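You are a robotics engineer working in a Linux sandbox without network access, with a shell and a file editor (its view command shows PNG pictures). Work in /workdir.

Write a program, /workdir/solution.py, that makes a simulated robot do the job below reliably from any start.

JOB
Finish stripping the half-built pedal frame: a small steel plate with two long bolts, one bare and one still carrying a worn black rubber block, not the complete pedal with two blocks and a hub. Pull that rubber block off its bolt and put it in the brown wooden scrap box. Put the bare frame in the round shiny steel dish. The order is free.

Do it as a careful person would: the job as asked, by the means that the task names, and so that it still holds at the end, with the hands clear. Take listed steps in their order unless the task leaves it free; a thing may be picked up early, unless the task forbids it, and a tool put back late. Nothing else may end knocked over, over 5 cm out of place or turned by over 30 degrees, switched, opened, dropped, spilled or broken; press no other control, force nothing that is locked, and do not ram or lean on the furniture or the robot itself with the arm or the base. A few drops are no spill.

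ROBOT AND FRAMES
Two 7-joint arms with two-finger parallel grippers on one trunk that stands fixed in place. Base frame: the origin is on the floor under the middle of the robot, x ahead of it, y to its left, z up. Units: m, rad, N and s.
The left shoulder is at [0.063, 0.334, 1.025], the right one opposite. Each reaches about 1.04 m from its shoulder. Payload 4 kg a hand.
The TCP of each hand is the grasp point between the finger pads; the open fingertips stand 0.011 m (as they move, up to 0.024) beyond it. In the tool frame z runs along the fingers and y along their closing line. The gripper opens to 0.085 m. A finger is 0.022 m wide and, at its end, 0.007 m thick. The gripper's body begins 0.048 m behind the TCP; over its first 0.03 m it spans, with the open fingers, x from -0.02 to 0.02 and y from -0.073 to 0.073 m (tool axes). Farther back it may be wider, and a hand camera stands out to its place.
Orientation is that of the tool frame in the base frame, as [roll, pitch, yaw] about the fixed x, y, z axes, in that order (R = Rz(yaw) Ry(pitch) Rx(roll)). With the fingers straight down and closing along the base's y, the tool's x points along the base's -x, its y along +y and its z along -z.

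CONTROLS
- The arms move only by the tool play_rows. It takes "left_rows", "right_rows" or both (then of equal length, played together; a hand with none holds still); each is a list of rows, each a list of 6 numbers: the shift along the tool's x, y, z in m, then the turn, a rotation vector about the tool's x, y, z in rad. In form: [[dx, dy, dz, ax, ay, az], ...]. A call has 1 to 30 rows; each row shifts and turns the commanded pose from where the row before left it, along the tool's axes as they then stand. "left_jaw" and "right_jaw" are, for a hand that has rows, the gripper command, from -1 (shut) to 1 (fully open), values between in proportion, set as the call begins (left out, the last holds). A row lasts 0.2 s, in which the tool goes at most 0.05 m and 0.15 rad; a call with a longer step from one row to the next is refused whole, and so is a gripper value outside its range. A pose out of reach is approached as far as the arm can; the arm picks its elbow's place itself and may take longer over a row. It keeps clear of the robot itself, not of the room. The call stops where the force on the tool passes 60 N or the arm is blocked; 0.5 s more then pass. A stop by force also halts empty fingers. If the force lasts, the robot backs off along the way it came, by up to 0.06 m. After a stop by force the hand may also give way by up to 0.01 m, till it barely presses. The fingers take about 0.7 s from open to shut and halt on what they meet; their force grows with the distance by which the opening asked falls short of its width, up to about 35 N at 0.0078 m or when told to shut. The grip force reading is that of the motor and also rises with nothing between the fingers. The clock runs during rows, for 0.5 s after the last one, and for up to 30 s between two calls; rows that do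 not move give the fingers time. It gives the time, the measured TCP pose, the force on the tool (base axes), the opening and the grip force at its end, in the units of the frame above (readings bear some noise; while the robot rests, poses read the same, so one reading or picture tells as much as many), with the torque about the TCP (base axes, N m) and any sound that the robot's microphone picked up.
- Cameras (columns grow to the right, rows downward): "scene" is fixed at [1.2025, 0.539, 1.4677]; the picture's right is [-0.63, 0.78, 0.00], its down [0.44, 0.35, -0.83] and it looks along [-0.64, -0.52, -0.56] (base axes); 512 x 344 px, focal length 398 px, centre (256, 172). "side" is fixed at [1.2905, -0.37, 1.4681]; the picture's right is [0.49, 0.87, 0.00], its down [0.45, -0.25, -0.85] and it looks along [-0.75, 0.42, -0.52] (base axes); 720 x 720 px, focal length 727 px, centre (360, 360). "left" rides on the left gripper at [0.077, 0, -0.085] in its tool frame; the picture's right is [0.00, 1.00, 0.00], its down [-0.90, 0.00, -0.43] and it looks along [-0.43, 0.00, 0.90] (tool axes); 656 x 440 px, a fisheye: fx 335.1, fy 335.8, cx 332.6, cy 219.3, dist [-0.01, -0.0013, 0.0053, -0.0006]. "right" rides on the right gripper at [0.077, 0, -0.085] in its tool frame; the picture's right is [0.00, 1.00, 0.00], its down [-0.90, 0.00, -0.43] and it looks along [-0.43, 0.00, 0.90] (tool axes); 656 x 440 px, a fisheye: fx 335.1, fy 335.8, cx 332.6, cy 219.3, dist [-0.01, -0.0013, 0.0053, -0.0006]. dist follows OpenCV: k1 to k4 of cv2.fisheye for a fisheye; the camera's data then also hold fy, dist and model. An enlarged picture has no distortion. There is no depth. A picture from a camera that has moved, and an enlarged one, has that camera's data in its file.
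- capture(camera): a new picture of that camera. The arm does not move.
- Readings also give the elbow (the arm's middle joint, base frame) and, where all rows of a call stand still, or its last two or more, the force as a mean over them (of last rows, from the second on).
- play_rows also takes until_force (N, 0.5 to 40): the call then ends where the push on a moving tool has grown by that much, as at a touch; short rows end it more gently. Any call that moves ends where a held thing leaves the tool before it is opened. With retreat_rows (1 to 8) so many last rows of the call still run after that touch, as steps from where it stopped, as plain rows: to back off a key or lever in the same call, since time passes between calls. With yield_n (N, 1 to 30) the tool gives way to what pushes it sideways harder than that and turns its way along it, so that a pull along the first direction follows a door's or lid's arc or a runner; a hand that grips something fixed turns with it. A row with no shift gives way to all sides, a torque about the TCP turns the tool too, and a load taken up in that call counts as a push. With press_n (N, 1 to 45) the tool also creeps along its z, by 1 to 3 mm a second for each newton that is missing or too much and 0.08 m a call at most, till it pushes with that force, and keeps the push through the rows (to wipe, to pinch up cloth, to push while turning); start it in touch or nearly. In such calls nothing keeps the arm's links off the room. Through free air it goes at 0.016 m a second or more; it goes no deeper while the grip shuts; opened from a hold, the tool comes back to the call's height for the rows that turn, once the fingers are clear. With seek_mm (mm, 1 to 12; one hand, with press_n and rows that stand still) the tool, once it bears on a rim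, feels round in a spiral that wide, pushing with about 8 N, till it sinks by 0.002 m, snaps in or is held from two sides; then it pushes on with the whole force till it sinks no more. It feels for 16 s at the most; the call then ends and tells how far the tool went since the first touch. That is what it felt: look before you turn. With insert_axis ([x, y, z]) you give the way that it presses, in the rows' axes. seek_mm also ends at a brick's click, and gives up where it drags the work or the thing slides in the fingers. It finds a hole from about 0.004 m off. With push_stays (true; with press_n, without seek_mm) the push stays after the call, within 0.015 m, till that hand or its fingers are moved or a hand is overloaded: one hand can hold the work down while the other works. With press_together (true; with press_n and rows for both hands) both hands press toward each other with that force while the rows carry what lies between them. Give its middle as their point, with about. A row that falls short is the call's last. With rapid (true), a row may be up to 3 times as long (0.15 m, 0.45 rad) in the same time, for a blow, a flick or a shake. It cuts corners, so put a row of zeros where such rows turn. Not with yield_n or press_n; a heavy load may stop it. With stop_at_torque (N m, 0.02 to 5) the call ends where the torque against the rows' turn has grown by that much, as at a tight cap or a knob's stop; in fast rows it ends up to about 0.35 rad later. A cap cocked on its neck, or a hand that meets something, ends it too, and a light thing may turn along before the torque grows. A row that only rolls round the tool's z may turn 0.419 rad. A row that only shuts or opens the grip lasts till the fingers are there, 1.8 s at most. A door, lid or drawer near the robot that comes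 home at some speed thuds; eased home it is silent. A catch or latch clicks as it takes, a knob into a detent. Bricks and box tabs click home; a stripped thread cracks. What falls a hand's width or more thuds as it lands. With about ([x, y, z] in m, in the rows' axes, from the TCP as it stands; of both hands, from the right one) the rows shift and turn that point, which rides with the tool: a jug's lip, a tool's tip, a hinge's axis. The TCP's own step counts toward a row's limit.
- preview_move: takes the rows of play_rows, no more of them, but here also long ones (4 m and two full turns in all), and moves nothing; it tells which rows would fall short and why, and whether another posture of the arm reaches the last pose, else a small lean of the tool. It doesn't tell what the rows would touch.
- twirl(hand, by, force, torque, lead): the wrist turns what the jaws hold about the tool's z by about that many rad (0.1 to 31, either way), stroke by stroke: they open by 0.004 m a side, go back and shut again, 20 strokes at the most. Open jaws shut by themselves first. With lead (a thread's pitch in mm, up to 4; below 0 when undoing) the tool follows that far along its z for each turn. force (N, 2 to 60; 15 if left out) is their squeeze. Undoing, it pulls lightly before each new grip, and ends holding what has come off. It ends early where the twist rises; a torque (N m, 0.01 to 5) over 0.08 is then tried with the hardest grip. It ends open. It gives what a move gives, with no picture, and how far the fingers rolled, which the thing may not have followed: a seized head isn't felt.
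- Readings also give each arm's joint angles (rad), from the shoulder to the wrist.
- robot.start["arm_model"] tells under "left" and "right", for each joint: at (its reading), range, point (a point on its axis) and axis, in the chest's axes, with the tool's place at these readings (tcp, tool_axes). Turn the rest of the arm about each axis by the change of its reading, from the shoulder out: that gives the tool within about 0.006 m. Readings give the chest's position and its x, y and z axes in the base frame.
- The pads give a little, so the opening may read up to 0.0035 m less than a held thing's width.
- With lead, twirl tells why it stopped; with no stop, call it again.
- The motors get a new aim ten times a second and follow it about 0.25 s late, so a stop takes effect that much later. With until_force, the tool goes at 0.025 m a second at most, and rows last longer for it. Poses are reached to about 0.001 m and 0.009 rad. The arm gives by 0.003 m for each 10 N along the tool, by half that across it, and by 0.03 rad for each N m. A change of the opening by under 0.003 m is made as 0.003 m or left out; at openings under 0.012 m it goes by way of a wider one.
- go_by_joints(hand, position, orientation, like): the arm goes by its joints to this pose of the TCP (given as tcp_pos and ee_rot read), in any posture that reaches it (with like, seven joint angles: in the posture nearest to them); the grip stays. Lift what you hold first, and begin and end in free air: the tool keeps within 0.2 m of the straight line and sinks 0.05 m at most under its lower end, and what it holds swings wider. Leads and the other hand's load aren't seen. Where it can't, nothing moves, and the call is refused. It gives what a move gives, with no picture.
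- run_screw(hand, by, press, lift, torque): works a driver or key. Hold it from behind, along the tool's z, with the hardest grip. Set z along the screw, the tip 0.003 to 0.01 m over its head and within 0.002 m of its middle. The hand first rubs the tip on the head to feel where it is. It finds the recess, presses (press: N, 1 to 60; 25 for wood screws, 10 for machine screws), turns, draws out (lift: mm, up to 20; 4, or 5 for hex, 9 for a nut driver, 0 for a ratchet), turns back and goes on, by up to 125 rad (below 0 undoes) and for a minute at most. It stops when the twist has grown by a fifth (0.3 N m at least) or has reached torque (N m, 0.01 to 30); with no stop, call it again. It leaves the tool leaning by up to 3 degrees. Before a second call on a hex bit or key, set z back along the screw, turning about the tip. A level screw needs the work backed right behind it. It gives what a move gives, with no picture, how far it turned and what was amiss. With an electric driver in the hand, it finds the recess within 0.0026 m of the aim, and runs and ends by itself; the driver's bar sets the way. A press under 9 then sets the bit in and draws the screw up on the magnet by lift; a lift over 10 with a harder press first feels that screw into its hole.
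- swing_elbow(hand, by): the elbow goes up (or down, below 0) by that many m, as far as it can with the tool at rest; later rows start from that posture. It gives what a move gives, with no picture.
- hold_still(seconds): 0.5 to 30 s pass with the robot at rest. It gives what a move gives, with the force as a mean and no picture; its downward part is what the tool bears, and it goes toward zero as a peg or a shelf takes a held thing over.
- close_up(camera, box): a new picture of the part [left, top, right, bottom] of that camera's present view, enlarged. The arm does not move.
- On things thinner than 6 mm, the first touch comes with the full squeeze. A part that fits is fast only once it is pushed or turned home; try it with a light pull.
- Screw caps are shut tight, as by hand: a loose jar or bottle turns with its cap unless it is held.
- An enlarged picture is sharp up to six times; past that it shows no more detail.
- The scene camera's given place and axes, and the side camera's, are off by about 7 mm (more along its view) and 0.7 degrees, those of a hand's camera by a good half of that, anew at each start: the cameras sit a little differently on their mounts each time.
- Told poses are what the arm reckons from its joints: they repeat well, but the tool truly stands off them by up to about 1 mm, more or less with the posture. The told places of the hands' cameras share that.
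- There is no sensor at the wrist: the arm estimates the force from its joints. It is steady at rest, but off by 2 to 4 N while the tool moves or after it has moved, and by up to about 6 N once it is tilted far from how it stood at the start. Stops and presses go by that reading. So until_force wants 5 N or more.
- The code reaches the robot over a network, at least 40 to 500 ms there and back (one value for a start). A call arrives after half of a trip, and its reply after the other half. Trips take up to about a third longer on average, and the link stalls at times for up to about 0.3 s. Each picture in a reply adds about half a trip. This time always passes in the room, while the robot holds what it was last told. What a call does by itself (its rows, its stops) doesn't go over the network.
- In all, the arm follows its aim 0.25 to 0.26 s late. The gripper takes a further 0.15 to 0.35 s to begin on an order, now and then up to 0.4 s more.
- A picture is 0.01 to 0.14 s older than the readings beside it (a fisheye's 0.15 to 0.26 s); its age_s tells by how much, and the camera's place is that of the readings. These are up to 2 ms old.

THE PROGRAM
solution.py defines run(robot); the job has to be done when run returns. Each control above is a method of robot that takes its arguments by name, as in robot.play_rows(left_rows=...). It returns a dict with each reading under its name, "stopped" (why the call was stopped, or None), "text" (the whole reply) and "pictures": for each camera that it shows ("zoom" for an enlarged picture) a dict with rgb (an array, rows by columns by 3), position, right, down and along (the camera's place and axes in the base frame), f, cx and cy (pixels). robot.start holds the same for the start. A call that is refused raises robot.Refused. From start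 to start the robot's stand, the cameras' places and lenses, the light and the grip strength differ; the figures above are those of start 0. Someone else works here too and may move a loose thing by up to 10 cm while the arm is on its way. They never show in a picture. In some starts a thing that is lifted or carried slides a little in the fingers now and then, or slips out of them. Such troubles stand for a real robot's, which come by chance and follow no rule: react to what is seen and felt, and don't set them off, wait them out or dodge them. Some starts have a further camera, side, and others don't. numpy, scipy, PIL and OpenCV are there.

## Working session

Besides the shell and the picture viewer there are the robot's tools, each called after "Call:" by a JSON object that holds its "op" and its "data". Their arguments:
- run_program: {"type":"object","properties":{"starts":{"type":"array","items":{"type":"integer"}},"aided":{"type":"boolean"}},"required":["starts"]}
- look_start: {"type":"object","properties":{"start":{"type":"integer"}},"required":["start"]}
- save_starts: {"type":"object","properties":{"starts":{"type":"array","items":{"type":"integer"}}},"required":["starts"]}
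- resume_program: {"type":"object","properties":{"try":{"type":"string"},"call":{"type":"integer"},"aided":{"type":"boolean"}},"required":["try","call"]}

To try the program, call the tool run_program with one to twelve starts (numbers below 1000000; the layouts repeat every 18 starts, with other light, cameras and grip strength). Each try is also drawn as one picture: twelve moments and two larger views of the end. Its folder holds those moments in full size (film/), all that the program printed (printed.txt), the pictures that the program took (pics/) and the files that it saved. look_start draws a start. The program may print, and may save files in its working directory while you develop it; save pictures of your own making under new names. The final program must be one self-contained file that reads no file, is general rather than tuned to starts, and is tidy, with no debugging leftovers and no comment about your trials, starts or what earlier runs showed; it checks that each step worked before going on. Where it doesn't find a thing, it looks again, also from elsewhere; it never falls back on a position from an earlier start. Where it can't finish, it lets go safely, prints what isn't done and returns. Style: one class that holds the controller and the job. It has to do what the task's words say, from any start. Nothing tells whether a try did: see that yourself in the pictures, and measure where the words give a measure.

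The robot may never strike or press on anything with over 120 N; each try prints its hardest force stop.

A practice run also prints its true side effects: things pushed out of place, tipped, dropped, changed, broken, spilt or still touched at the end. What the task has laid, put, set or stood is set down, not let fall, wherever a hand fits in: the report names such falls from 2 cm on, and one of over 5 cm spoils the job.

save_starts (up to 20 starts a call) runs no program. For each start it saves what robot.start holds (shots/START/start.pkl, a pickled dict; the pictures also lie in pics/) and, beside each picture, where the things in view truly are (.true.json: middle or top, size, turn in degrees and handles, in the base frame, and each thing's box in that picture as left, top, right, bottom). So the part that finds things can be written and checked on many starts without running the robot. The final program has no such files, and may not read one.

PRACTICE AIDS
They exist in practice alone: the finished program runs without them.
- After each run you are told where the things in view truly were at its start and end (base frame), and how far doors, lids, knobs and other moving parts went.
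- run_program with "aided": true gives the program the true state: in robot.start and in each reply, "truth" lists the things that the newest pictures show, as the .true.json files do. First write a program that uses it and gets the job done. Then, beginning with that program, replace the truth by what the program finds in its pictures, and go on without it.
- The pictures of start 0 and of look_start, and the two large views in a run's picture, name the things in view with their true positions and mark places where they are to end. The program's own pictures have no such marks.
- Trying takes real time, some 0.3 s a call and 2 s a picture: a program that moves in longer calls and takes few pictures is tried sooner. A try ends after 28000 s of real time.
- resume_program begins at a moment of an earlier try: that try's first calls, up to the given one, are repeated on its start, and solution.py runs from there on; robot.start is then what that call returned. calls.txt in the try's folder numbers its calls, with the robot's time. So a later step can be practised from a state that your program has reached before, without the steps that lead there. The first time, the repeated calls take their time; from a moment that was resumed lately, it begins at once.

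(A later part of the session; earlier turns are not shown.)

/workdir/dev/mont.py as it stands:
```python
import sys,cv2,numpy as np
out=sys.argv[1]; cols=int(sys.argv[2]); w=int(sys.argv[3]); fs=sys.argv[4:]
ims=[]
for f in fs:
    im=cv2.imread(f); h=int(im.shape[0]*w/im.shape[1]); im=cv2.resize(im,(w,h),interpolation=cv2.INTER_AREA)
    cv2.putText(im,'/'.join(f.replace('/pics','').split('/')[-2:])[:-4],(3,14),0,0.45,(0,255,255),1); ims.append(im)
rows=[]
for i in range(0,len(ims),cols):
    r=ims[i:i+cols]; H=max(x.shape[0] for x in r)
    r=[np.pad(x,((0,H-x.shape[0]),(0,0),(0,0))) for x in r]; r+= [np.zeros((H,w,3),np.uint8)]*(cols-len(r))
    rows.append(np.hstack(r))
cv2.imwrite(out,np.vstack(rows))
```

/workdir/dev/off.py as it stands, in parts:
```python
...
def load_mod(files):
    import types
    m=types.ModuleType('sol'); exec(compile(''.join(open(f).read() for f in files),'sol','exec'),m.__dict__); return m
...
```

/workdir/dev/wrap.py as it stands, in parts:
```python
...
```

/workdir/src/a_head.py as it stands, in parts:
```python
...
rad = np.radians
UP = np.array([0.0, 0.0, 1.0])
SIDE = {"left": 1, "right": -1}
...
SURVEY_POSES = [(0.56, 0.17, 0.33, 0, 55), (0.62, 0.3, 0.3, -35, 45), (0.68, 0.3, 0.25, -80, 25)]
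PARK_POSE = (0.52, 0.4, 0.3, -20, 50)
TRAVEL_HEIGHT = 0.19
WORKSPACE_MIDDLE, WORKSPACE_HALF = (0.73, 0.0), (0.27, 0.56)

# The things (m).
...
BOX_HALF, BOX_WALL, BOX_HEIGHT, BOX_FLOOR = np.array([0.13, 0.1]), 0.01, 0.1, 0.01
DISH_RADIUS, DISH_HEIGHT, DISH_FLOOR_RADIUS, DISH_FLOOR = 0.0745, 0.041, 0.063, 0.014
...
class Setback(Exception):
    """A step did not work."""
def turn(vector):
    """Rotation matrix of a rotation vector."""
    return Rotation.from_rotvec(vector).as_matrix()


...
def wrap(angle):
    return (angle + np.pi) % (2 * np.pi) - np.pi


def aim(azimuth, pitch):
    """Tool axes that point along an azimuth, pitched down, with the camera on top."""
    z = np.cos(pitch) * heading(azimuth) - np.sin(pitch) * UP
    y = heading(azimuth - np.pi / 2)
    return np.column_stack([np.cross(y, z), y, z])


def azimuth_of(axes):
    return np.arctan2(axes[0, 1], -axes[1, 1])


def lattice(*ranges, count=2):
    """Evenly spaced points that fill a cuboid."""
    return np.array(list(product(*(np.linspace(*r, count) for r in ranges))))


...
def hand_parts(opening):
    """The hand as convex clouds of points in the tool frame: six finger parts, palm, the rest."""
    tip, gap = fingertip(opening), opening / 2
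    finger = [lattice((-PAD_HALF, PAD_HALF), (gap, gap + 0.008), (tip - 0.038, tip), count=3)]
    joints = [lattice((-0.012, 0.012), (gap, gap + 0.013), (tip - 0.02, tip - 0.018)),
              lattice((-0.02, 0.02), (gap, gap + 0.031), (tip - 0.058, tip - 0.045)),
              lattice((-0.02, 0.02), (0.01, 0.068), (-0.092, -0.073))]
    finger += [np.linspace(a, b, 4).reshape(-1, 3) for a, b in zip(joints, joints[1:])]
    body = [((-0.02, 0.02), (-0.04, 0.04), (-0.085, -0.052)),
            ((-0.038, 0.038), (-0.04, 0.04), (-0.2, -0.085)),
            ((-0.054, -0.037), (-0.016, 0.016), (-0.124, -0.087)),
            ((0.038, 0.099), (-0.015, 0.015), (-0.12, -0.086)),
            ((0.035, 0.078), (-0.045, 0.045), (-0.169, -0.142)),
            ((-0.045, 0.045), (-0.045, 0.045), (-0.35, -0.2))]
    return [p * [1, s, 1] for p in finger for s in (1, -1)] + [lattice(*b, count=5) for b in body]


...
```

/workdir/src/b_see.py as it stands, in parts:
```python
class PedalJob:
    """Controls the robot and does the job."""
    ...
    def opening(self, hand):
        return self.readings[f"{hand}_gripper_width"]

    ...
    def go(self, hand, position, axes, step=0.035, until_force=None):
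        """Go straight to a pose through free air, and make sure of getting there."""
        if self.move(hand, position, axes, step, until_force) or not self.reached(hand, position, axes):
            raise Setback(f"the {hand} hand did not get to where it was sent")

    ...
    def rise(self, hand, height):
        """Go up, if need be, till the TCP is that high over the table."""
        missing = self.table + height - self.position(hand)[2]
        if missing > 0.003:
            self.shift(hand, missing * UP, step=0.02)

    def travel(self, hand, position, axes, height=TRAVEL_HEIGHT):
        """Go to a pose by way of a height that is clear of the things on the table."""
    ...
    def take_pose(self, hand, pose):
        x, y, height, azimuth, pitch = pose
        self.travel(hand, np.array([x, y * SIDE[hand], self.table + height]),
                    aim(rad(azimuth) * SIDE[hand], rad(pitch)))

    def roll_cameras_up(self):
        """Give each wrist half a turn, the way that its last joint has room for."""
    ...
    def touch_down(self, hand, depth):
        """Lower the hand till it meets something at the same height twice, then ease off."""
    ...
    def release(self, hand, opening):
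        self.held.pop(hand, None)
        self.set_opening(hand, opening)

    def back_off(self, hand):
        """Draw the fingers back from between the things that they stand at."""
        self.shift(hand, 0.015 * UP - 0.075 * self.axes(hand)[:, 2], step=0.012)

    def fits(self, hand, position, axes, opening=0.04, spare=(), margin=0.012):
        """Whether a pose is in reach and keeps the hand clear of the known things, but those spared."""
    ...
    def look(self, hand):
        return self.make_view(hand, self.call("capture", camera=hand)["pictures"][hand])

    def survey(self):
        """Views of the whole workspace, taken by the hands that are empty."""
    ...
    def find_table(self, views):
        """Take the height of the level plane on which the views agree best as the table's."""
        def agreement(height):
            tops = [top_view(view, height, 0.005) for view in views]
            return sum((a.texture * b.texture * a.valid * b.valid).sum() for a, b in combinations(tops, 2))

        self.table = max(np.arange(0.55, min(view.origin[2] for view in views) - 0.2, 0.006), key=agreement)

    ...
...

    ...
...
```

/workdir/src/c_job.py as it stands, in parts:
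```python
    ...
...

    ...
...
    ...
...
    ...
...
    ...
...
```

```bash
        pairs = [pair for pair in (shared_spots(a, b) for a, b in combinations(tops, 2)) if pair]

        def misses(guess):
            for view in views:
                mount(view, guess[:6] if view.hand == "left" else guess[6:12])
            gaps = [guess[:12] / np.tile([0.004] * 3 + [0.007] * 3, 2)]
            for pair in pairs:
                hits = []
                for view, rays in pair:
                    rays = rays @ view.axes.T
                    hits.append(view.origin + rays * ((guess[12] - view.origin[2]) / rays[:, 2:]))
                gaps.append((hits[0] - hits[1])[:, :2].ravel() / 0.001)
            return np.concatenate(gaps)

        guess = np.r_[self.camera_error["left"], self.camera_error["right"], self.table]
        for tolerance in (3, 0.7):
            guess = least_squares(misses, guess, loss="cauchy", f_scale=tolerance, x_scale=0.003).x
        if (np.abs(misses(guess)) < 1).sum() < 300:
            raise Setback("the pictures do not agree on where the table is")
        self.camera_error, self.table = {"left": guess[:6], "right": guess[6:12]}, guess[12]

    def refine(self, name, place, yaw, views, reach=0.006):
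        """The best pose of a shape near a guess, as a thing with its score and the views used."""
        shape = self.shapes[name]
        size = np.abs(shape.cloud[:, :2]).max()
        steps = np.c_[lattice((-1, 1), (-1, 1), count=7), np.zeros(49)]
        for sigma in (2.0, 2.0, 1.0, 1.0, 1.0):
            yaws = yaw + np.linspace(-1, 1, 5) * reach / size if shape.period else [yaw]
            scores = np.array([match(shape, a, place, steps * reach, views, sigma) for a in yaws])
            i, j = np.unravel_index(scores.argmax(), scores.shape)
            yaw, place, reach = yaws[i], place + steps[j] * reach, reach * 0.55
        return SimpleNamespace(name=name, place=place, yaw=wrap(yaw), score=scores.max(), views=views)

    def search(self, name, middle, half, views, count=4):
        """The best few poses of a shape in a level rectangle, the best first."""
        shape = self.shapes[name]
        yaws = np.arange(0, shape.period or 1e-3, rad(5 if name == "box" else 15))
        step = np.clip(min(np.linalg.norm(view.origin - middle) for view in views) / 70, 0.002, 0.005)
        tiles = np.ceil(np.array(half) / 0.07).astype(int)
        size = np.array(half) / tiles
        x, y = np.meshgrid(*(np.arange(-s, s, step) for s in size))
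        shifts = np.column_stack([x.ravel(), y.ravel(), np.zeros(x.size)])
        rough = []
        for tile in np.ndindex(*tiles):
            place = middle + np.r_[size * (2 * np.array(tile) + 1 - tiles), 0]
            scores = np.array([match(shape, a, place, shifts, views, 2.0, 2).reshape(x.shape) for a in yaws])
            for a, i, j in np.argwhere(scores == maximum_filter(scores, size=(3, 5, 5))):
                rough.append((scores[a, i, j], place + [x[i, j], y[i, j], 0], yaws[a]))
        rough = sorted(rough, key=lambda pose: -pose[0])[:count]
        return sorted((self.refine(name, *pose[1:], views) for pose in rough), key=lambda thing: -thing.score)

    def search_workspace(self, name, views, count=4):
        return self.search(name, np.r_[WORKSPACE_MIDDLE, self.table], WORKSPACE_HALF, views, count)

    def is_new(self, thing):
        """Whether a fit is to something that did not lie there when the job began."""
        before = match(self.shapes[thing.name], thing.yaw, thing.place, np.zeros((1, 3)), self.first_views)
        return before[0] < 0.7 * thing.score

    def inside(self, container, place):
        """Whether a point lies over the floor of the box or the dish."""
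        thing = self.things[container]
        local = ((place - thing.place) @ turn(thing.yaw * UP))[:2]
        return (np.abs(local) < BOX_HALF - BOX_WALL).all() if container == "box" else np.hypot(*local) < DISH_FLOOR_RADIUS

    def find_container(self, name, views=None):
        """Find the box or the dish anywhere in the workspace, in these views or else in new ones."""
        for _ in range(2):
            thing = self.search_workspace(name, views or self.survey(), 3)[0]
            if thing.score > GOOD_FIT[name]:
                self.things[name] = thing
                return
            views = None
        raise Setback(f"the {name} was not found")

    def container_stands(self, hand, name):
        """Look whether the box or the dish is still in its place; if it is not, find it again."""
        known, views = self.things[name], [self.look(hand)]
        thing = self.refine(name, known.place, known.yaw, views)
        if thing.score < GOOD_FIT[name]:
            thing = self.search(name, known.place, (0.13, 0.13), views)[0]
        if thing.score < GOOD_FIT[name]:
            self.find_container(name, views + self.survey())
        else:
            self.things[name] = thing
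        return np.linalg.norm(self.things[name].place - known.place) < 0.008

    def close_views(self, hand, place):
        """Two views of a place from near by and from different sides, by that hand if it can."""
        views = []
        for viewer, inward in product((hand, OTHER[hand]), (20, 65, -20, 100)):
            axes = aim(-SIDE[viewer] * rad(inward), rad(35))
            position = place + 0.04 * UP - axes @ (CAMERA_PLACE + 0.25 * CAMERA_AXIS)
            if len(views) < 2 and viewer not in self.held and self.fits(viewer, position, axes):
                if OTHER[viewer] not in self.held:
                    self.take_pose(OTHER[viewer], PARK_POSE)
                self.travel(viewer, position, axes)
                views.append(self.look(viewer))
        return views

    def inspect(self, hand, names, place):
        """Look closely at a place; gives the thing of one of these shapes found there, or None."""
        views = self.close_views(hand, place)
        for half in (0.045, 0.13) if views else ():
            fits = [self.search(name, place, (half, half), views)[0] for name in names]
            fits = [thing for thing in fits if thing.score > GOOD_FIT[thing.name]
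                    and (half < 0.1 or thing.name == "loaded frame" or self.is_new(thing))]
            if fits:
                return max(fits, key=lambda thing: (thing.name == "loaded frame", thing.score))
        return None

    def find_anywhere(self, hand, names):
        """Survey the workspace for a thing of one of these shapes, and inspect the likeliest places."""
        views = self.survey()
        fits = [thing for name in names for thing in self.search_workspace(name, views, 8)
                if not self.inside("box", thing.place) and (thing.name == "loaded frame" or self.is_new(thing))]
        tried = []
        for thing in sorted(fits, key=lambda thing: -thing.score):
            if len(tried) < 3 and thing.score > 0.5 * GOOD_FIT[thing.name] \
                    and all(np.linalg.norm(thing.place - place) > 0.05 for place in tried):
                tried.append(thing.place)
                found = self.inspect(hand, names, thing.place)
                if found:
                    return found
        return None

    def locate(self, key, hand, names):
        """Find the block or the bare frame: where it was last known, else anywhere."""
        known = self.things.get(key)
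        thing = self.inspect(hand, names, np.r_[known.place[:2], self.table]) if known else None
        if not thing:
            self.things.pop(key, None)
            thing = self.find_anywhere(hand, names)
        if thing:
            self.things[key] = thing
        return thing
E
cat > src/c_job.py <<'E'

    # ------------------------------------------------------------------ steps

    def approach(self, hand, key, grasp, opening):
        """Bring the open fingers round a thing, with a last look on the way.

        The grasp is a function that gives the tool's pose for a pose of the thing.
        """
        known = self.things[key]
        position, axes = grasp(known)
        self.rise(hand, 0.12)
        self.set_opening(hand, opening)
        self.travel(hand, position - 0.065 * axes[:, 2] + 0.015 * UP, axes)
        view = self.look(hand)
        seen = self.refine(known.name, known.place, known.yaw, [view], 0.004)
        if seen.score < 0.75 * GOOD_FIT[known.name] or np.linalg.norm(seen.place - known.place) > 0.006:
            raise Setback(f"the {known.name} is not where it was")
        self.things[key] = self.refine(known.name, known.place, known.yaw, known.views + [view], 0.003)
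        position, axes = grasp(self.things[key])
        self.go(hand, position - 0.04 * axes[:, 2], axes)
        self.go(hand, position, axes, step=0.005, until_force=12)

    def grasp_fits(self, hand, key, pose, opening):
        """Whether a grasp, the way in to it and the way up from it are all free and in reach."""
        position, axes = pose
        return all(self.fits(hand, position + by, axes, opening, spare=[key])
                   for by in (0, -0.04 * axes[:, 2], 0.12 * UP))

    def bolt_grasp(self, frame, slant):
        """The pose that grips the bare bolt with the fingertips just over the plate."""
        azimuth = frame.yaw - slant
        corner = frame.place - BOLT_OFFSET * heading(frame.yaw) + 0.005 * heading(azimuth) + 0.007 * UP
        return corner_pose(corner, aim(azimuth, rad(40)), 2 * BOLT_RADIUS)

    @staticmethod
    def block_grasp(foot, azimuth):
        """The pose that grips an upright block near its top."""
        axes = aim(azimuth, rad(25))
        return foot + 0.059 * UP - 0.008 * axes[:, 2], axes

    def seated_block_grasp(self, frame):
        foot = frame.place + BOLT_OFFSET * heading(frame.yaw) + (PLATE_HEIGHT + 0.001) * UP
        return self.block_grasp(foot, frame.yaw + np.pi)

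    @staticmethod
    def swung(frame, angle):
        """The frame turned on the table about its bare bolt."""
        place = frame.place + BOLT_OFFSET * (heading(frame.yaw + angle) - heading(frame.yaw))
        return SimpleNamespace(name=frame.name, place=place, yaw=wrap(frame.yaw + angle), views=[])

    def plan_strip(self):
        """The right hand's slant to the plate, and the turn of the frame that lets the left hand at it."""
        frame = self.things["block"]
        for swing, slant in product(rad(sorted(range(-120, 121, 15), key=abs)), rad([45, 0, -45])):
            turned = self.swung(frame, swing)
            if self.grasp_fits("right", "block", self.bolt_grasp(frame, slant), 0.024) \
                    and self.grasp_fits("right", "block", self.bolt_grasp(turned, slant), 0.024) \
                    and self.grasp_fits("left", "block", self.seated_block_grasp(turned), 0.047):
                return slant, swing
        raise Setback("the hands cannot both get at the frame")

    def hold_frame_down(self):
        """Grip the bare bolt with the right hand and turn the frame so that the left can reach it."""
        slant, swing = self.plan_strip()
        self.approach("right", "block", lambda frame: self.bolt_grasp(frame, slant), 0.024)
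        self.grip("right", "bolt")
        frame = self.things["block"]
        for angle in np.linspace(0, swing, 1 + round(abs(swing) / rad(15)))[1:]:
            self.go("right", *self.bolt_grasp(self.swung(frame, angle), slant))
        frame = self.swung(frame, swing)
        self.things["block"] = self.refine(frame.name, frame.place, frame.yaw, [self.look("right")], 0.004)

    def pull_block_off(self):
        """Pull the block up along its bolt with the left hand, till it is well clear of the tip."""
        self.approach("left", "block", self.seated_block_grasp, 0.047)
        self.grip("left", "block", upright=True)
        start, axes = self.position("left"), self.axes("left")
        try:
            self.move("left", start + 0.045 * UP, step=0.003)
            self.go("left", start + 0.127 * UP, axes, step=0.01)
        except Setback:
            if "left" in self.held:
                self.move("left", start, step=0.003, until_force=10)
                self.release("left", 0.047)
            raise
        frame = self.things.pop("block")
        self.things["frame"] = SimpleNamespace(name="upright frame", place=frame.place, yaw=frame.yaw)
        self.shift("left", -0.06 * heading(azimuth_of(axes)), step=0.02)

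    def let_go_of_bolt(self):
        """Press the frame onto the table and free it little by little, as it topples easily."""
        self.touch_down("right", 0.015)
        self.release("right", 0.009)
        self.shift("right", 0.01 * UP, step=0.004)
        self.set_opening("right", 0.024)
        self.back_off("right")

    def hand_over(self):
        """Pass the upright block to the right hand, which takes it crosswise so that it can lay it flat."""
        near = self.position("left")
        middle = np.array([np.clip(near[0], 0.6, 0.72), 0.0, self.table + 0.165])
        giving, taking = aim(-np.pi / 2, rad(25)), aim(np.pi / 2, 0)
        self.rise("right", 0.12)
        self.set_opening("right", 0.052)
        self.travel("right", middle + [-0.02, -0.15, 0.02], aim(rad(70), rad(25)))
        self.go("right", middle - 0.09 * taking[:, 2], taking)
        self.travel("left", middle + 0.032 * UP - 0.008 * giving[:, 2], giving)
        self.go("right", middle - 0.006 * taking[:, 2], taking, step=0.005, until_force=12)
        self.grip("right", "block", upright=False, pitch=np.pi / 2, offset=np.array([0.014, 0, -0.017]))
        self.release("left", 0.05)
        self.back_off("left")
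        self.take_pose("left", PARK_POSE)

    def low_grasp(self, thing, twist, pitch):
        """The pose, just over the table, that grips the frame's plate or the lying block."""
        azimuth = thing.yaw + twist
        anchor = thing.place + turn(thing.yaw * UP) @ self.shapes[thing.name].anchor
        lead = 0.001
        if thing.name.startswith("lying"):
            lead = (anchor[2] - thing.place[2] - PAD_HALF * np.cos(pitch)) / np.tan(pitch) - PAD_HALF * np.sin(pitch)
        corner = np.r_[anchor[:2], thing.place[2] + 0.006] + lead * heading(azimuth)
        return corner_pose(corner, aim(azimuth, pitch), PLATE_WIDTH)

    def plan_pick(self, key, container):
        """A hand, twist and pitch with which a thing can be both taken and put in the container."""
        thing = self.things[key]
        hands = ("right", "left") if container == "box" else ("left", "right")
        pitches = (85, 70, 58, 48) if thing.name.startswith("lying") else (42, 34)
        askew = (0, 20, -20) if key == "block" else (0,)
        for error, hand, pitch, half_turn in product(rad(askew), hands, rad(pitches), (0, np.pi)):
            position, axes = pose = self.low_grasp(thing, error + half_turn, pitch)
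            offset = (thing.place + 0.006 * UP - position) @ turn(azimuth_of(axes) * UP)
            if self.grasp_fits(hand, key, pose, 0.045) and self.plan_place(hand, container, pitch, offset):
                return hand, error + half_turn, pitch
        raise Setback(f"no hand can get at the {thing.name}")

    def pick(self, key, container):
        """Take the bare frame by its plate, or the lying block, up from the table."""
        hand, twist, pitch = self.plan_pick(key, container)
        name = self.things[key].name
        part = "block" if key == "block" else "plate faces" if name == "lying frame" else "plate edges"
        opening = 0.052 if key == "block" else 0.04
        self.take_pose(OTHER[hand], PARK_POSE)
        self.approach(hand, key, lambda thing: self.low_grasp(thing, twist, pitch), opening)
        self.touch_down(hand, 0.014)
        growth = (fingertip(np.mean(GRIP_WIDTHS[part])) - fingertip(opening)) * np.sin(pitch)
        if growth > 0.002:
            self.shift(hand, growth * UP)
        offset = (self.things[key].place - self.position(hand)) @ turn(azimuth_of(self.axes(hand)) * UP)
        self.grip(hand, part, upright=False, pitch=pitch, offset=offset)

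    def pick_upright_block(self):
        """Take a block that stands on its end with the left hand, ready to be handed over."""
        block = self.things["block"]
        for twist in sorted(np.arange(4) * np.pi / 2, key=lambda a: abs(wrap(block.yaw + a + rad(60)))):
            if self.grasp_fits("left", "block", self.block_grasp(block.place, block.yaw + twist), 0.052):
                self.take_pose("right", PARK_POSE)
                self.approach("left", "block", lambda thing: self.block_grasp(thing.place, thing.yaw + twist), 0.052)
                self.grip("left", "block", upright=True)
                return
        raise Setback("the left hand cannot get at the standing block")

    def plan_place(self, hand, container, pitch, offset):
        """The tool's pose that sets a held thing on the container's floor, near its middle, or None.

        The offset leads from the TCP to the point under the thing, in level axes that turn with the hand.
        """
        thing = self.things[container]
        spread, floor = ((0.045, 0.015), BOX_FLOOR) if container == "box" else ((0.006, 0.006), DISH_FLOOR)
        spots = sorted(lattice(*((-s, s) for s in spread), count=5), key=np.linalg.norm)
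        now = azimuth_of(self.axes(hand))
        azimuths = sorted(thing.yaw + rad(np.arange(0, 360, 15)), key=lambda a: abs(wrap(a - now)))
        for azimuth, spot in product(azimuths, spots):
            axes = aim(azimuth, pitch)
            position = thing.place + turn(thing.yaw * UP) @ np.r_[spot, floor] - turn(azimuth * UP) @ offset
            if all(self.fits(hand, position + lift * UP, axes, spare=("block", "frame")) for lift in (0.15, 0.03, 0)):
                return position, axes
        return None

    def put_in(self, hand, key, container):
        """Carry what a hand holds over the container, lower it till it rests, and let go."""
        grip = self.held[hand]
        clearance, feel = (BOX_HEIGHT + 0.04, 0.07) if container == "box" else (DISH_HEIGHT + 0.022, 0.012)
        height = clearance - grip.offset[2]
        for _ in range(4):
            pose = self.plan_place(hand, container, grip.pitch, grip.offset)
            if not pose:
                raise Setback(f"the {hand} hand cannot reach into the {container}")
            position, axes = pose
            self.travel(hand, np.r_[position[:2], self.table + height], axes, height)
            if self.container_stands(hand, container):
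                break
        else:
            raise Setback(f"the {container} does not stay in its place")
        self.things.pop(key, None)
        self.go(hand, position + feel * UP, axes, step=0.005, until_force=12)
        self.touch_down(hand, feel + 0.012)
        if not self.inside(container, self.position(hand) + turn(azimuth_of(axes) * UP) @ grip.offset):
            raise Setback(f"the {key} came to rest outside the {container}")
        self.release(hand, max(self.opening(hand) + 0.014, 0.02))
        if container == "dish":
            self.back_off(hand)
        self.rise(hand, TRAVEL_HEIGHT)

    def frame_is_in_dish(self):
        """Look into the dish from two sides for the bare frame."""
        dish = self.things["dish"]
        views = self.close_views("left", dish.place)
        dish = self.search("dish", dish.place, (0.13, 0.13), views)[0]
        if dish.score > GOOD_FIT["dish"]:
            self.things["dish"] = dish
        fits = [self.search(name, self.things["dish"].place + DISH_FLOOR * UP, (0.045, 0.045), views)[0]
                for name in FRAMES]
        return any(thing.score > 0.85 * GOOD_FIT[thing.name] for thing in fits)

    # ------------------------------------------------------------------ the job

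    def get_bearings(self):
        """Find the table, calibrate the cameras, and find the box, the dish and the pedal frame."""
        if not self.postures:
            self.first_views = [self.make_view(hand, self.robot.start["pictures"][hand]) for hand in SIDE]
            self.find_table(self.first_views)
            self.roll_cameras_up()
        views = self.survey()
        self.find_table(views)
        for _ in range(2):
            self.calibrate(self.first_views + views)
        self.find_container("box", views)
        self.find_container("dish", views)
        self.things["block"] = self.search_workspace("loaded frame", views)[0]
        self.first_views = views

    def fetch_block(self):
        stripped = "frame" in self.things
        block = self.locate("block", "right", BLOCKS)
        if not block:
            raise Setback("the rubber block was not found")
        if block.name == "loaded frame":
            self.things.pop("frame", None)
            self.hold_frame_down()
            self.pull_block_off()
        elif block.name == "upright block":
            self.pick_upright_block()
        else:
            self.pick("block", "box")

    def fetch_frame(self):
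        if self.locate("frame", "left", FRAMES):
            self.pick("frame", "dish")
        elif self.frame_is_in_dish():
            del self.to_do["frame"]
        else:
            raise Setback("the bare frame was not found")

    def next_step(self):
        """Do what comes next, going by what the hands hold and what is still to do."""
        hand, grip = next(iter(self.held.items()), (None, None))
        if "dish" not in self.things:
            self.get_bearings()
        elif "right" in self.held and self.held["right"].part == "bolt":
            self.let_go_of_bolt()
        elif grip and grip.upright:
            self.hand_over()
        elif grip and grip.part == "block":
            self.put_in(hand, "block", "box")
            del self.to_do["block"]
        elif grip:
            self.put_in(hand, "frame", "dish")
            if not self.frame_is_in_dish():
                raise Setback("the frame is not to be seen in the dish")
            del self.to_do["frame"]
        elif "block" in self.to_do:
            self.fetch_block()
        else:
            self.fetch_frame()

    def clear_empty_hands(self):
        """After a setback, take the hands that hold nothing away from the things."""
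        for hand in SIDE:
            if hand not in self.held and self.position(hand)[2] < self.table + TRAVEL_HEIGHT + 0.02:
                if not self.inside("box", self.position(hand)):
                    self.back_off(hand)
                self.rise(hand, TRAVEL_HEIGHT)

    def wind_up(self):
        """Set down whatever is still held, and take both hands out of the way."""
        for hand in sorted(self.held, reverse=True):
            if self.held[hand].part == "bolt":
                self.let_go_of_bolt()
            else:
                self.touch_down(hand, self.position(hand)[2] - self.table)
                self.release(hand, self.opening(hand) + 0.015)
            self.clear_empty_hands()
        for hand in SIDE:
            self.take_pose(hand, PARK_POSE)

    def run(self):
        setbacks, steps = 0, [self.next_step]
        while self.to_do and setbacks < MAX_SETBACKS:
            try:
                steps[-1]()
                steps = [self.next_step]
            except (Setback, self.robot.Refused) as setback:
                print(f"Setback: {setback}")
                setbacks += 1
                steps = [self.clear_empty_hands]
        try:
            self.wind_up()
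        except (Setback, self.robot.Refused) as setback:
            print(f"Setback while clearing the hands: {setback}")
        print("Not done: " + "; ".join(self.to_do.values()) + "." if self.to_do
              else "Done: the block is in the scrap box and the frame is in the dish.")


def run(robot):
    PedalJob(robot).run()
E
rm src/c_find.py
cat > dev/wrap.py <<'E'


# ---- dev wrapper
import json as _json, builtins as _b, traceback as _tb
np.set_printoptions(precision=4,suppress=True,linewidth=200)
_LOG=open('log.txt','w')
def log(*a): _LOG.write(' '.join(map(str,a))+'\n'); _LOG.flush()
def print(*a): log('PRINT',*a); _b.print(*[str(x)[:110] for x in a])
class Dev(PedalJob):
    def __init__(s,robot):
        super().__init__(robot); s.truth={}; s.n=0; s.note(robot.start)
    def note(s,r):
        for t in r.get('truth') or []:
            if t['name']!='rubber block' or t['centre'][0]<0.98: s.truth[t['name']]=t
        if r.get('pictures'):
            open('truth.jsonl','a').write(_json.dumps({'t':s.readings['time_s'],'cams':list(r['pictures']),'truth':r.get('truth'),'r':{k:v for k,v in s.readings.items() if k[:4] in('left','righ') and 'allow' not in k}})+'\n')
    def call(s,control,**a):
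        r=super().call(control,**a); s.n+=1; s.note(r)
        if r.get('stopped') and 'as much as asked' not in r['stopped']: log(s.n,'STOP',r['stopped'])
        if control=='go_by_joints': log(s.n,'JOINTS',a)
        return r
    def tr(s):
        return ' '.join(f"{n[:5]}{s.truth[n]['centre']} {s.truth[n]['yaw']:.0f}/{s.truth[n]['tilt']}" for n in ('pedal frame','rubber block') if n in s.truth)
def _fmt(v):
    if isinstance(v,SimpleNamespace): return f"<{v.name} {v.place} {np.degrees(v.yaw):.0f} s={getattr(v,'score',0):.2f}>"
    return str(v)[:60]
def _trace(name,show=None):
    f=getattr(PedalJob,name)
    def g(s,*a,**k):
        try: out=f(s,*a,**k)
        except Setback as e: log(s.n,name,'RAISED',e); raise
        log(s.n,f"{s.readings['time_s']:.0f}s",name,*[x for x in a if isinstance(x,str)],'->',_fmt(out),show(s,*a) if show else '')
        return out
    setattr(Dev,name,g)
_trace('get_bearings',lambda s:f"{s.table:.4f} "+' '.join(_fmt(t) for t in s.things.values()))
_trace('inspect',lambda s,*a:s.tr()); _trace('find_anywhere'); _trace('plan_strip'); _trace('plan_pick')
_trace('approach',lambda s,h,k,*a:_fmt(s.things[k])+s.tr())
_trace('grip',lambda s,h,*a:f"w={s.opening(h)} F={s.readings[h+'_grip_force']}")
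_trace('touch_down',lambda s,h,*a:f"{s.position(h)} F={s.readings[h+'_contact_force']}")
_trace('container_stands',lambda s,h,n:_fmt(s.things[n])+s.tr())
_trace('frame_is_in_dish',lambda s:s.tr()); _trace('pull_block_off'); _trace('hand_over')
def run(robot):
    try: Dev(robot).run()
    except Exception: log(_tb.format_exc()); raise
E
cat > dev/build.sh <<'E'
#!/bin/sh
cd /workdir; cat src/a_head.py src/b_see.py src/c_job.py "$@" > solution.py; python -m py_compile solution.py
E
chmod +x dev/build.sh; dev/build.sh dev/wrap.py
cat > dev/t5.py <<'E'
from off import *
m=load_mod(['src/a_head.py','src/b_see.py','src/c_job.py'])
import pickle
out=[]
for d in sorted(glob.glob('shots/*/start.pkl')):
    st=pickle.load(open(d,'rb')); job=m.PedalJob(NS(start=st))
    job.find_table([job.make_view(h,st['pictures'][h]) for h in m.SIDE]); out.append(round(float(job.table),3))
print(out)
E
python dev/t5.py
```

```text
[0.55, 0.55, 0.676, 0.55, 0.55, 0.802, 0.682, 0.55, 0.55, 0.55, 0.55, 0.682, 0.79, 0.55, 0.55, 0.748, 0.55, 0.55, 0.718, 0.694, 0.616, 0.55, 0.7, 0.55, 0.55, 0.7, 0.55, 0.55, 0.55, 0.55, 0.55, 0.574, 0.55, 0.55, 0.61, 0.676, 0.706, 0.55]
```

```bash
cd /workdir && python - <<'E'
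s=open('src/c_job.py').read()
s=s.replace('''            self.find_table(self.first_views)
            self.roll_cameras_up()
        views = self.survey()
        self.find_table(views)
''','''            self.roll_cameras_up()
        self.table = min(self.robot.start[f"{hand}_tcp_pos"][2] for hand in SIDE) - SURVEY_POSES[0][2]
        for hand in SIDE:
            self.take_pose(hand, SURVEY_POSES[0])
        self.first_views += [self.look(hand) for hand in SIDE]
        self.find_table(self.first_views)
        views = self.survey()
''').replace('''        stripped = "frame" in self.things
''','')
open('src/c_job.py','w').write(s)
E
dev/build.sh dev/wrap.py
```

```text
(no output)
```

Call:
{"op": "run_program", "data": {"starts": [9], "aided": true}}

```text
start 9: the program ran to its end; ended at 440 s after 192 calls; force stops 0; side effects: none; picture: runs/014_start9/film.png
truly, at the start (base frame, m): rubber block middle [0.665, 0.073, 0.845], turned -90.0 degrees; wooden box top [0.68, -0.3, 0.81], turned -90.0 degrees; pedal frame middle [0.665, 0.05, 0.803], turned -90.0 degrees; parts dish top [0.67, 0.3, 0.814], turned -90.0 degrees; steel parts dish middle [0.67, 0.3, 0.821], turned -90.0 degrees; old clamp middle [0.616, -0.226, 0.822], turned -100.0 degrees; old link plate middle [0.621, -0.267, 0.827], turned -70.0 degrees
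truly, at the end (base frame, m): block bolt middle [0.666, 0.073, 0.847], turned -91.0 degrees; rubber block middle [0.702, -0.308, 0.839], turned -18.0 degrees; wooden box top [0.68, -0.3, 0.81], turned -90.0 degrees; pedal frame middle [0.666, 0.05, 0.803], turned -91.0 degrees; parts dish top [0.67, 0.3, 0.814], turned -90.0 degrees; old link plate middle [0.619, -0.378, 0.821], turned -101.0 degrees; old clamp middle [0.623, -0.344, 0.817], turned -78.0 degrees; old race middle [0.625, -0.298, 0.816], turned -86.0 degrees; old link plate middle [0.621, -0.267, 0.827], turned -70.0 degrees; old link plate middle [0.67, -0.306, 0.834], turned -71.0 degrees; old clamp middle [0.669, -0.387, 0.817], turned -94.0 degrees; wooden box middle [0.68, -0.3, 0.85], turned -90.0 degrees; old race middle [0.672, -0.342, 0.816], turned -102.0 degrees; old clamp middle [0.678, -0.267, 0.842], turned -86.0 degrees; steel parts dish middle [0.67, 0.3, 0.821], turned -90.0 degrees; old clamp middle [0.616, -0.226, 0.822], turned -100.0 degrees
Setback: no hand can get at the upright frame
Setback: no hand can get at the upright frame
Setback: no hand can get at the upright frame
Setback: no hand can get at the upright frame
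Setback: no hand can get at the upright frame
Setback: no hand can get at the upright frame
Setback: no hand can get at the upright frame
Setback: no hand can get at the upright frame
Setback: no hand can get at the upright frame
Setback: no hand can get at the upright frame
Not done: the bare frame is not in the dish.
```

```bash
cd /workdir && cut -c1-230 runs/014_start9/log.txt
```

```text
19 29s get_bearings -> None 0.8005 <box [ 0.6797 -0.3004  0.8005] 90 s=0.88> <dish [0.67   0.2985 0.8005] 0 s=0.98> <loaded frame [0.6655 0.0495 0.8005] 90 s=0.78>
28 71s inspect right -> <loaded frame [0.665  0.0495 0.8005] 91 s=0.91> pedal[0.665, 0.05, 0.803] -90/0 rubbe[0.665, 0.073, 0.845] -90/0
28 71s plan_strip -> (np.float64(0.7853981633974483), np.float64(0.0)) 
35 81s approach right block -> None <loaded frame [0.6652 0.0495 0.8005] 90 s=0.90>pedal[0.665, 0.05, 0.803] -90/0 rubbe[0.665, 0.073, 0.845] -90/0
36 83s grip right bolt -> None w=0.0044 F=33.1
43 93s approach left block -> None <loaded frame [0.6662 0.0504 0.8005] 92 s=0.65>pedal[0.665, 0.05, 0.803] -90/0 rubbe[0.665, 0.073, 0.845] -90/0
44 95s grip left block -> None w=0.0252 F=37.1
47 103s pull_block_off -> None 
48 STOP stopped in row 9 (right hand): the force on the tool changed by as much as was asked; the commanded pose now lies on the row's line, as far along as the tool got
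51 STOP stopped in row 8 (right hand): the force on the tool changed by as much as was asked; the commanded pose now lies on the row's line, as far along as the tool got
53 112s touch_down right -> None [0.66   0.022  0.8285] F=[1.2, 0.5, -0.8]
65 132s grip right block -> None w=0.0248 F=36.5
68 140s hand_over -> None 
70 143s container_stands right box -> False <box [ 0.6812 -0.2866  0.8005] 90 s=0.61>pedal[0.666, 0.05, 0.803] -91/0 rubbe[0.678, -0.302, 0.951] -138/90
79 159s container_stands right box -> False <box [ 0.6811 -0.3011  0.8005] 90 s=0.79>pedal[0.666, 0.05, 0.803] -91/0 rubbe[0.681, -0.287, 0.95] -110/90
81 170s container_stands right box -> True <box [ 0.6813 -0.3009  0.8005] 90 s=0.61>pedal[0.666, 0.05, 0.803] -91/0 rubbe[0.681, -0.302, 0.951] -102/90
83 STOP stopped in row 30 (right hand): the force on the tool changed by as much as was asked; the commanded pose now lies on the row's line, as far along as the tool got
86 STOP stopped in row 8 (right hand): the force on the tool changed by as much as was asked; the commanded pose now lies on the row's line, as far along as the tool got
88 187s touch_down right -> None [ 0.6819 -0.3168  0.8663] F=[0.4, -1.2, 1.0]
99 206s inspect left -> <upright frame [0.6653 0.0496 0.8005] 89 s=0.85> pedal[0.666, 0.05, 0.803] -91/0 rubbe[0.702, -0.308, 0.839] -18/74
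99 plan_pick RAISED no hand can get at the upright frame
PRINT Setback: no hand can get at the upright frame
109 231s inspect left -> <upright frame [0.6652 0.05   0.8005] 89 s=0.83> pedal[0.666, 0.05, 0.803] -91/0 rubbe[0.702, -0.308, 0.839] -18/74
109 plan_pick RAISED no hand can get at the upright frame
PRINT Setback: no hand can get at the upright frame
119 255s inspect left -> <upright frame [0.665  0.0499 0.8005] 89 s=0.87> pedal[0.666, 0.05, 0.803] -91/0 rubbe[0.702, -0.308, 0.839] -18/74
119 plan_pick RAISED no hand can get at the upright frame
PRINT Setback: no hand can get at the upright frame
129 278s inspect left -> <upright frame [0.6645 0.0497 0.8005] 89 s=0.87> pedal[0.666, 0.05, 0.803] -91/0 rubbe[0.702, -0.308, 0.839] -18/74
129 plan_pick RAISED no hand can get at the upright frame
PRINT Setback: no hand can get at the upright frame
139 301s inspect left -> <upright frame [0.6653 0.05   0.8005] 89 s=0.83> pedal[0.666, 0.05, 0.803] -91/0 rubbe[0.702, -0.308, 0.839] -18/74
139 plan_pick RAISED no hand can get at the upright frame
PRINT Setback: no hand can get at the upright frame
149 325s inspect left -> <upright frame [0.6647 0.05   0.8005] 89 s=0.84> pedal[0.666, 0.05, 0.803] -91/0 rubbe[0.702, -0.308, 0.839] -18/74
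149 plan_pick RAISED no hand can get at the upright frame
PRINT Setback: no hand can get at the upright frame
159 349s inspect left -> <upright frame [0.665  0.0501 0.8005] 89 s=0.83> pedal[0.666, 0.05, 0.803] -91/0 rubbe[0.702, -0.308, 0.839] -18/74
159 plan_pick RAISED no hand can get at the upright frame
PRINT Setback: no hand can get at the upright frame
169 373s inspect left -> <upright frame [0.665  0.0498 0.8005] 89 s=0.85> pedal[0.666, 0.05, 0.803] -91/0 rubbe[0.702, -0.308, 0.839] -18/74
169 plan_pick RAISED no hand can get at the upright frame
PRINT Setback: no hand can get at the upright frame
179 399s inspect left -> <upright frame [0.6652 0.05   0.8005] 89 s=0.84> pedal[0.666, 0.05, 0.803] -91/0 rubbe[0.702, -0.308, 0.839] -18/74
179 plan_pick RAISED no hand can get at the upright frame
PRINT Setback: no hand can get at the upright frame
189 423s inspect left -> <upright frame [0.665  0.0497 0.8005] 89 s=0.86> pedal[0.666, 0.05, 0.803] -91/0 rubbe[0.702, -0.308, 0.839] -18/74
189 plan_pick RAISED no hand can get at the upright frame
PRINT Setback: no hand can get at the upright frame
PRINT Not done: the bare frame is not in the dish.
```

```bash
cd /workdir && cat > dev/t6.py <<'E'
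from off import *
m=load_mod(['src/a_head.py','src/b_see.py','src/c_job.py'])
job=m.PedalJob(NS(start={'left_ee_rot':[0,0,0],'right_ee_rot':[0,0,0]})); job.table=0.8
T=lambda n,x,y,a: NS(name=n,place=np.array([x,y,0.8]),yaw=np.radians(a))
job.things={'box':T('box',0.68,-0.3,90),'dish':T('dish',0.67,0.3,0),'frame':T('upright frame',0.665,0.05,90)}
pose=job.low_grasp(job.things['frame'],np.pi,np.radians(42)); print('grasp fits',job.grasp_fits('left','frame',pose,0.045))
for mg in (0.012,0.009,0.006): print(mg,job.fits('left',pose[0]+[0.005,0.25,0.008],pose[1],spare=['frame'],margin=mg))
E
python dev/t6.py; ls runs/014_start9/pics | grep png | tr '\n' ' ' | cut -c1-420; P=runs/014_start9/pics; python dev/mont.py /tmp/m1.png 3 500 $(ls $P/07*_right.png | head -1) $(ls $P/09*_left.png | head -2)
```

```text
grasp fits True
0.012 False
0.009 False
0.006 True
000_left.png 000_right.png 000_scene.png 000_side.png 005_left.png 006_right.png 009_left.png 011_left.png 014_left.png 017_right.png 020_right.png 022_right.png 030_right.png 036_right.png 042_right.png 047_right.png 052_left.png 089_right.png 091_right.png 094_left.png 096_left.png 098_left.png 103_right.png 118_left.png 124_left.png 130_left.png 136_left.png 142_left.png 147_left.png 153_left.png 158_left.png 164_ls: cannot access 'runs/014_start9/pics/07*_right.png': No such file or directory
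```

```bash
cd /workdir && P=runs/014_start9/pics; python dev/mont.py /tmp/m1.png 3 500 $P/089_right.png $P/052_left.png $P/118_left.png
```

```text
(no output)
```

View /tmp/m1.png

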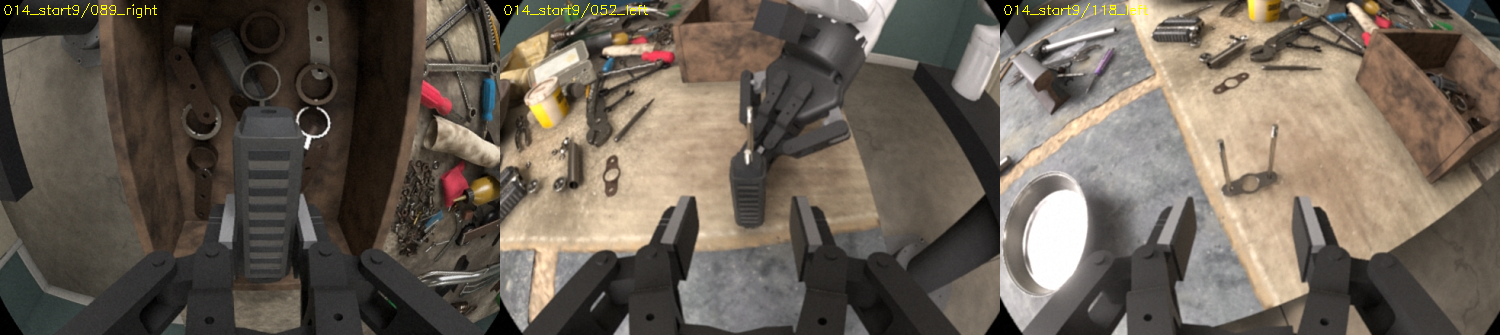

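```bash
cd /workdir && python - <<'E'
def sub(f,a,b):
    s=open(f).read(); assert s.count(a)==1,(f,a,s.count(a)); open(f,'w').write(s.replace(a,b))
sub('src/a_head.py',"lattice((-0.02, 0.02), (gap, gap + 0.031)","lattice((-0.016, 0.016), (gap, gap + 0.031)")
sub('src/c_job.py','''        spread, floor = ((0.045, 0.015), BOX_FLOOR) if container == "box" else ((0.006, 0.006), DISH_FLOOR)
''','''        spread, floor, margin = ((0.045, 0.015), BOX_FLOOR, 0.012) if container == "box" \\
            else ((0.006, 0.006), DISH_FLOOR, 0.006)
''')
sub('src/c_job.py','''            if all(self.fits(hand, position + lift * UP, axes, spare=("block", "frame")) for lift in (0.15, 0.03, 0)):
''','''            if all(self.fits(hand, position + lift * UP, axes, spare=("block", "frame"), margin=margin)
                   for lift in (0.15, 0, 0.03)):
''')
s=open('src/c_job.py').read()
a=s.index("    def put_in("); b=s.index("    def frame_is_in_dish")
s=s[:a]+'''    def put_in(self, hand, key, container):
        """Carry what a hand holds over the container, lower it till it rests, and let go.

        Gives the point at which it was set down.
        """
        grip = self.held[hand]
        clearance, feel = (BOX_HEIGHT + 0.06, 0.07) if container == "box" else (DISH_HEIGHT + 0.022, 0.012)
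        height = clearance - grip.offset[2]
        for _ in range(4):
            pose = self.plan_place(hand, container, grip.pitch, grip.offset)
            if not pose:
                raise Setback(f"the {hand} hand cannot reach into the {container}")
            position, axes = pose
            above = np.r_[position[:2], self.table + height]
            self.travel(hand, above, aim(azimuth_of(axes), min(grip.pitch, VIEW_PITCH)), height)
            if self.container_stands(hand, container):
                break
        else:
            raise Setback(f"the {container} does not stay in its place")
        self.things.pop(key, None)
        self.go(hand, above, axes)
        self.go(hand, position + feel * UP, axes, step=0.005, until_force=12)
        self.touch_down(hand, feel + 0.01)
        spot = self.position(hand) + turn(azimuth_of(axes) * UP) @ grip.offset
        self.release(hand, max(self.opening(hand) + 0.014, 0.02))
        if container == "dish":
            self.back_off(hand)
        self.rise(hand, TRAVEL_HEIGHT)
        return spot

    def lay_block_in_box(self, hand):
        """Put the block in the box, and make sure that the box was round it when it was let go."""
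        spot = self.put_in(hand, "block", "box")
        self.travel(hand, self.position(hand), aim(azimuth_of(self.axes(hand)), VIEW_PITCH))
        self.container_stands(hand, "box")
        if not self.inside("box", spot):
            raise Setback("the block was set down outside the box")
        del self.to_do["block"]

    def stand_frame_in_dish(self, hand):
        self.put_in(hand, "frame", "dish")
        if not self.frame_is_in_dish():
            raise Setback("the frame is not to be seen in the dish")
        del self.to_do["frame"]

'''+s[b:]
a=s.index('''            self.put_in(hand, "block", "box")
            del'''); b=s.index('''        elif "block" in self.to_do:''')
s=s[:a]+'''            self.lay_block_in_box(hand)
        elif grip:
            self.stand_frame_in_dish(hand)
'''+s[b:]
open('src/c_job.py','w').write(s)
sub('src/a_head.py',"TRAVEL_HEIGHT = 0.19\n","TRAVEL_HEIGHT = 0.19\nVIEW_PITCH = rad(55)\n")
sub('dev/wrap.py',"'as much as asked'","'as much as was asked'")
E
dev/build.sh dev/wrap.py
```

```text
(no output)
```

Call:
{"op": "run_program", "data": {"starts": [9,10,11], "aided": true}}

```text
start 9: the program ran to its end; ended at 366 s after 188 calls; force stops 0; side effects: none; picture: runs/015_start9/film.png
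truly, at the start (base frame, m): rubber block middle [0.665, 0.073, 0.845], turned -90.0 degrees; wooden box top [0.68, -0.3, 0.81], turned -90.0 degrees; pedal frame middle [0.665, 0.05, 0.803], turned -90.0 degrees; parts dish top [0.67, 0.3, 0.814], turned -90.0 degrees; steel parts dish middle [0.67, 0.3, 0.821], turned -90.0 degrees; old clamp middle [0.616, -0.226, 0.822], turned -100.0 degrees; old link plate middle [0.621, -0.267, 0.827], turned -70.0 degrees
truly, at the end (base frame, m): block bolt middle [0.669, 0.322, 0.861], turned -90.0 degrees; rubber block middle [0.71, -0.256, 0.836], turned 4.0 degrees; wooden box top [0.68, -0.3, 0.81], turned -90.0 degrees; pedal frame middle [0.67, 0.299, 0.817], turned -90.0 degrees; parts dish top [0.67, 0.3, 0.814], turned -90.0 degrees; old link plate middle [0.619, -0.378, 0.821], turned -101.0 degrees; old clamp middle [0.623, -0.344, 0.817], turned -78.0 degrees; old race middle [0.625, -0.298, 0.816], turned -86.0 degrees; old link plate middle [0.621, -0.267, 0.827], turned -70.0 degrees; old clamp middle [0.669, -0.387, 0.817], turned -94.0 degrees; wooden box middle [0.68, -0.3, 0.85], turned -90.0 degrees; old race middle [0.672, -0.342, 0.816], turned -102.0 degrees; old link plate middle [0.664, -0.307, 0.819], turned -55.0 degrees; steel parts dish middle [0.67, 0.3, 0.821], turned -90.0 degrees; old clamp middle [0.616, -0.226, 0.822], turned -100.0 degrees; worn rubber block middle [0.663, -0.259, 0.822], turned 26.0 degrees
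truly, parts that move: water pump pliers handle turns from -30 (shut) to 1 (open) degrees: 0 at the start, 0 to 0 on the way, 0 at the end
Setback: the left hand did not get to where it was sent
Setback: the hands cannot both get at the frame
Setback: the lying block is not where it was
Done: the block is in the scrap box and the frame is in the dish.

start 10: the program ran to its end; ended at 263 s after 132 calls; force stops 0; side effects: none; picture: runs/015_start10/film.png
truly, at the start (base frame, m): block bolt middle [0.715, 0.073, 0.847], turned -90.0 degrees; rubber block middle [0.715, 0.073, 0.845], turned -90.0 degrees; wooden box top [0.73, -0.3, 0.81], turned -90.0 degrees; pedal frame middle [0.715, 0.05, 0.803], turned -90.0 degrees; parts dish top [0.72, 0.3, 0.814], turned -90.0 degrees; old clamp middle [0.666, -0.226, 0.822], turned -100.0 degrees; old link plate middle [0.671, -0.267, 0.827], turned -70.0 degrees; old race middle [0.675, -0.298, 0.816], turned -86.0 degrees; old clamp middle [0.728, -0.267, 0.842], turned -86.0 degrees; worn rubber block middle [0.713, -0.259, 0.822], turned 26.0 degrees; old clamp middle [0.673, -0.344, 0.817], turned -78.0 degrees; old link plate middle [0.722, -0.305, 0.835], turned -68.0 degrees; old link plate middle [0.669, -0.378, 0.821], turned -101.0 degrees; wooden box middle [0.73, -0.3, 0.85], turned -90.0 degrees; old race middle [0.73, -0.222, 0.816], turned -94.0 degrees
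truly, at the end (base frame, m): block bolt middle [0.722, 0.322, 0.861], turned -90.0 degrees; rubber block middle [0.724, -0.309, 0.85], turned -128.0 degrees; wooden box top [0.73, -0.3, 0.81], turned -90.0 degrees; pedal frame middle [0.722, 0.299, 0.817], turned -90.0 degrees; parts dish top [0.72, 0.3, 0.814], turned -90.0 degrees; old link plate middle [0.669, -0.378, 0.821], turned -101.0 degrees; old clamp middle [0.673, -0.344, 0.817], turned -78.0 degrees; old link plate middle [0.671, -0.267, 0.827], turned -70.0 degrees; old race middle [0.675, -0.298, 0.816], turned -86.0 degrees; old clamp middle [0.719, -0.387, 0.817], turned -94.0 degrees; old link plate middle [0.721, -0.306, 0.833], turned -66.0 degrees; wooden box middle [0.73, -0.3, 0.85], turned -90.0 degrees; old race middle [0.722, -0.342, 0.816], turned -102.0 degrees; old clamp middle [0.728, -0.267, 0.842], turned -86.0 degrees; old clamp middle [0.666, -0.226, 0.822], turned -100.0 degrees; steel parts dish middle [0.72, 0.3, 0.821], turned -90.0 degrees
Done: the block is in the scrap box and the frame is in the dish.

start 11: the program ran to its end; ended at 277 s after 131 calls; force stops 0; side effects: none; picture: runs/015_start11/film.png
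truly, at the start (base frame, m): rubber block middle [0.665, 0.073, 0.845], turned -90.0 degrees; wooden box top [0.68, -0.3, 0.81], turned -90.0 degrees; pedal frame middle [0.665, 0.05, 0.803], turned -90.0 degrees; parts dish top [0.67, 0.3, 0.814], turned -90.0 degrees; old clamp middle [0.616, -0.226, 0.822], turned -100.0 degrees; old link plate middle [0.621, -0.267, 0.827], turned -70.0 degrees
truly, at the end (base frame, m): block bolt middle [0.672, 0.321, 0.861], turned -90.0 degrees; rubber block middle [0.675, -0.309, 0.85], turned -127.0 degrees; wooden box top [0.68, -0.3, 0.81], turned -90.0 degrees; pedal frame middle [0.672, 0.298, 0.817], turned -90.0 degrees; parts dish top [0.67, 0.3, 0.814], turned -90.0 degrees; old link plate middle [0.619, -0.378, 0.821], turned -101.0 degrees; old clamp middle [0.623, -0.344, 0.817], turned -78.0 degrees; old race middle [0.625, -0.298, 0.816], turned -86.0 degrees; old link plate middle [0.621, -0.267, 0.827], turned -70.0 degrees; old clamp middle [0.669, -0.387, 0.817], turned -94.0 degrees; old link plate middle [0.671, -0.306, 0.834], turned -68.0 degrees; wooden box middle [0.68, -0.3, 0.85], turned -90.0 degrees; old race middle [0.672, -0.342, 0.816], turned -102.0 degrees; old clamp middle [0.678, -0.267, 0.842], turned -86.0 degrees; steel parts dish middle [0.67, 0.3, 0.821], turned -90.0 degrees; old clamp middle [0.616, -0.226, 0.822], turned -100.0 degrees
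Done: the block is in the scrap box and the frame is in the dish.
```

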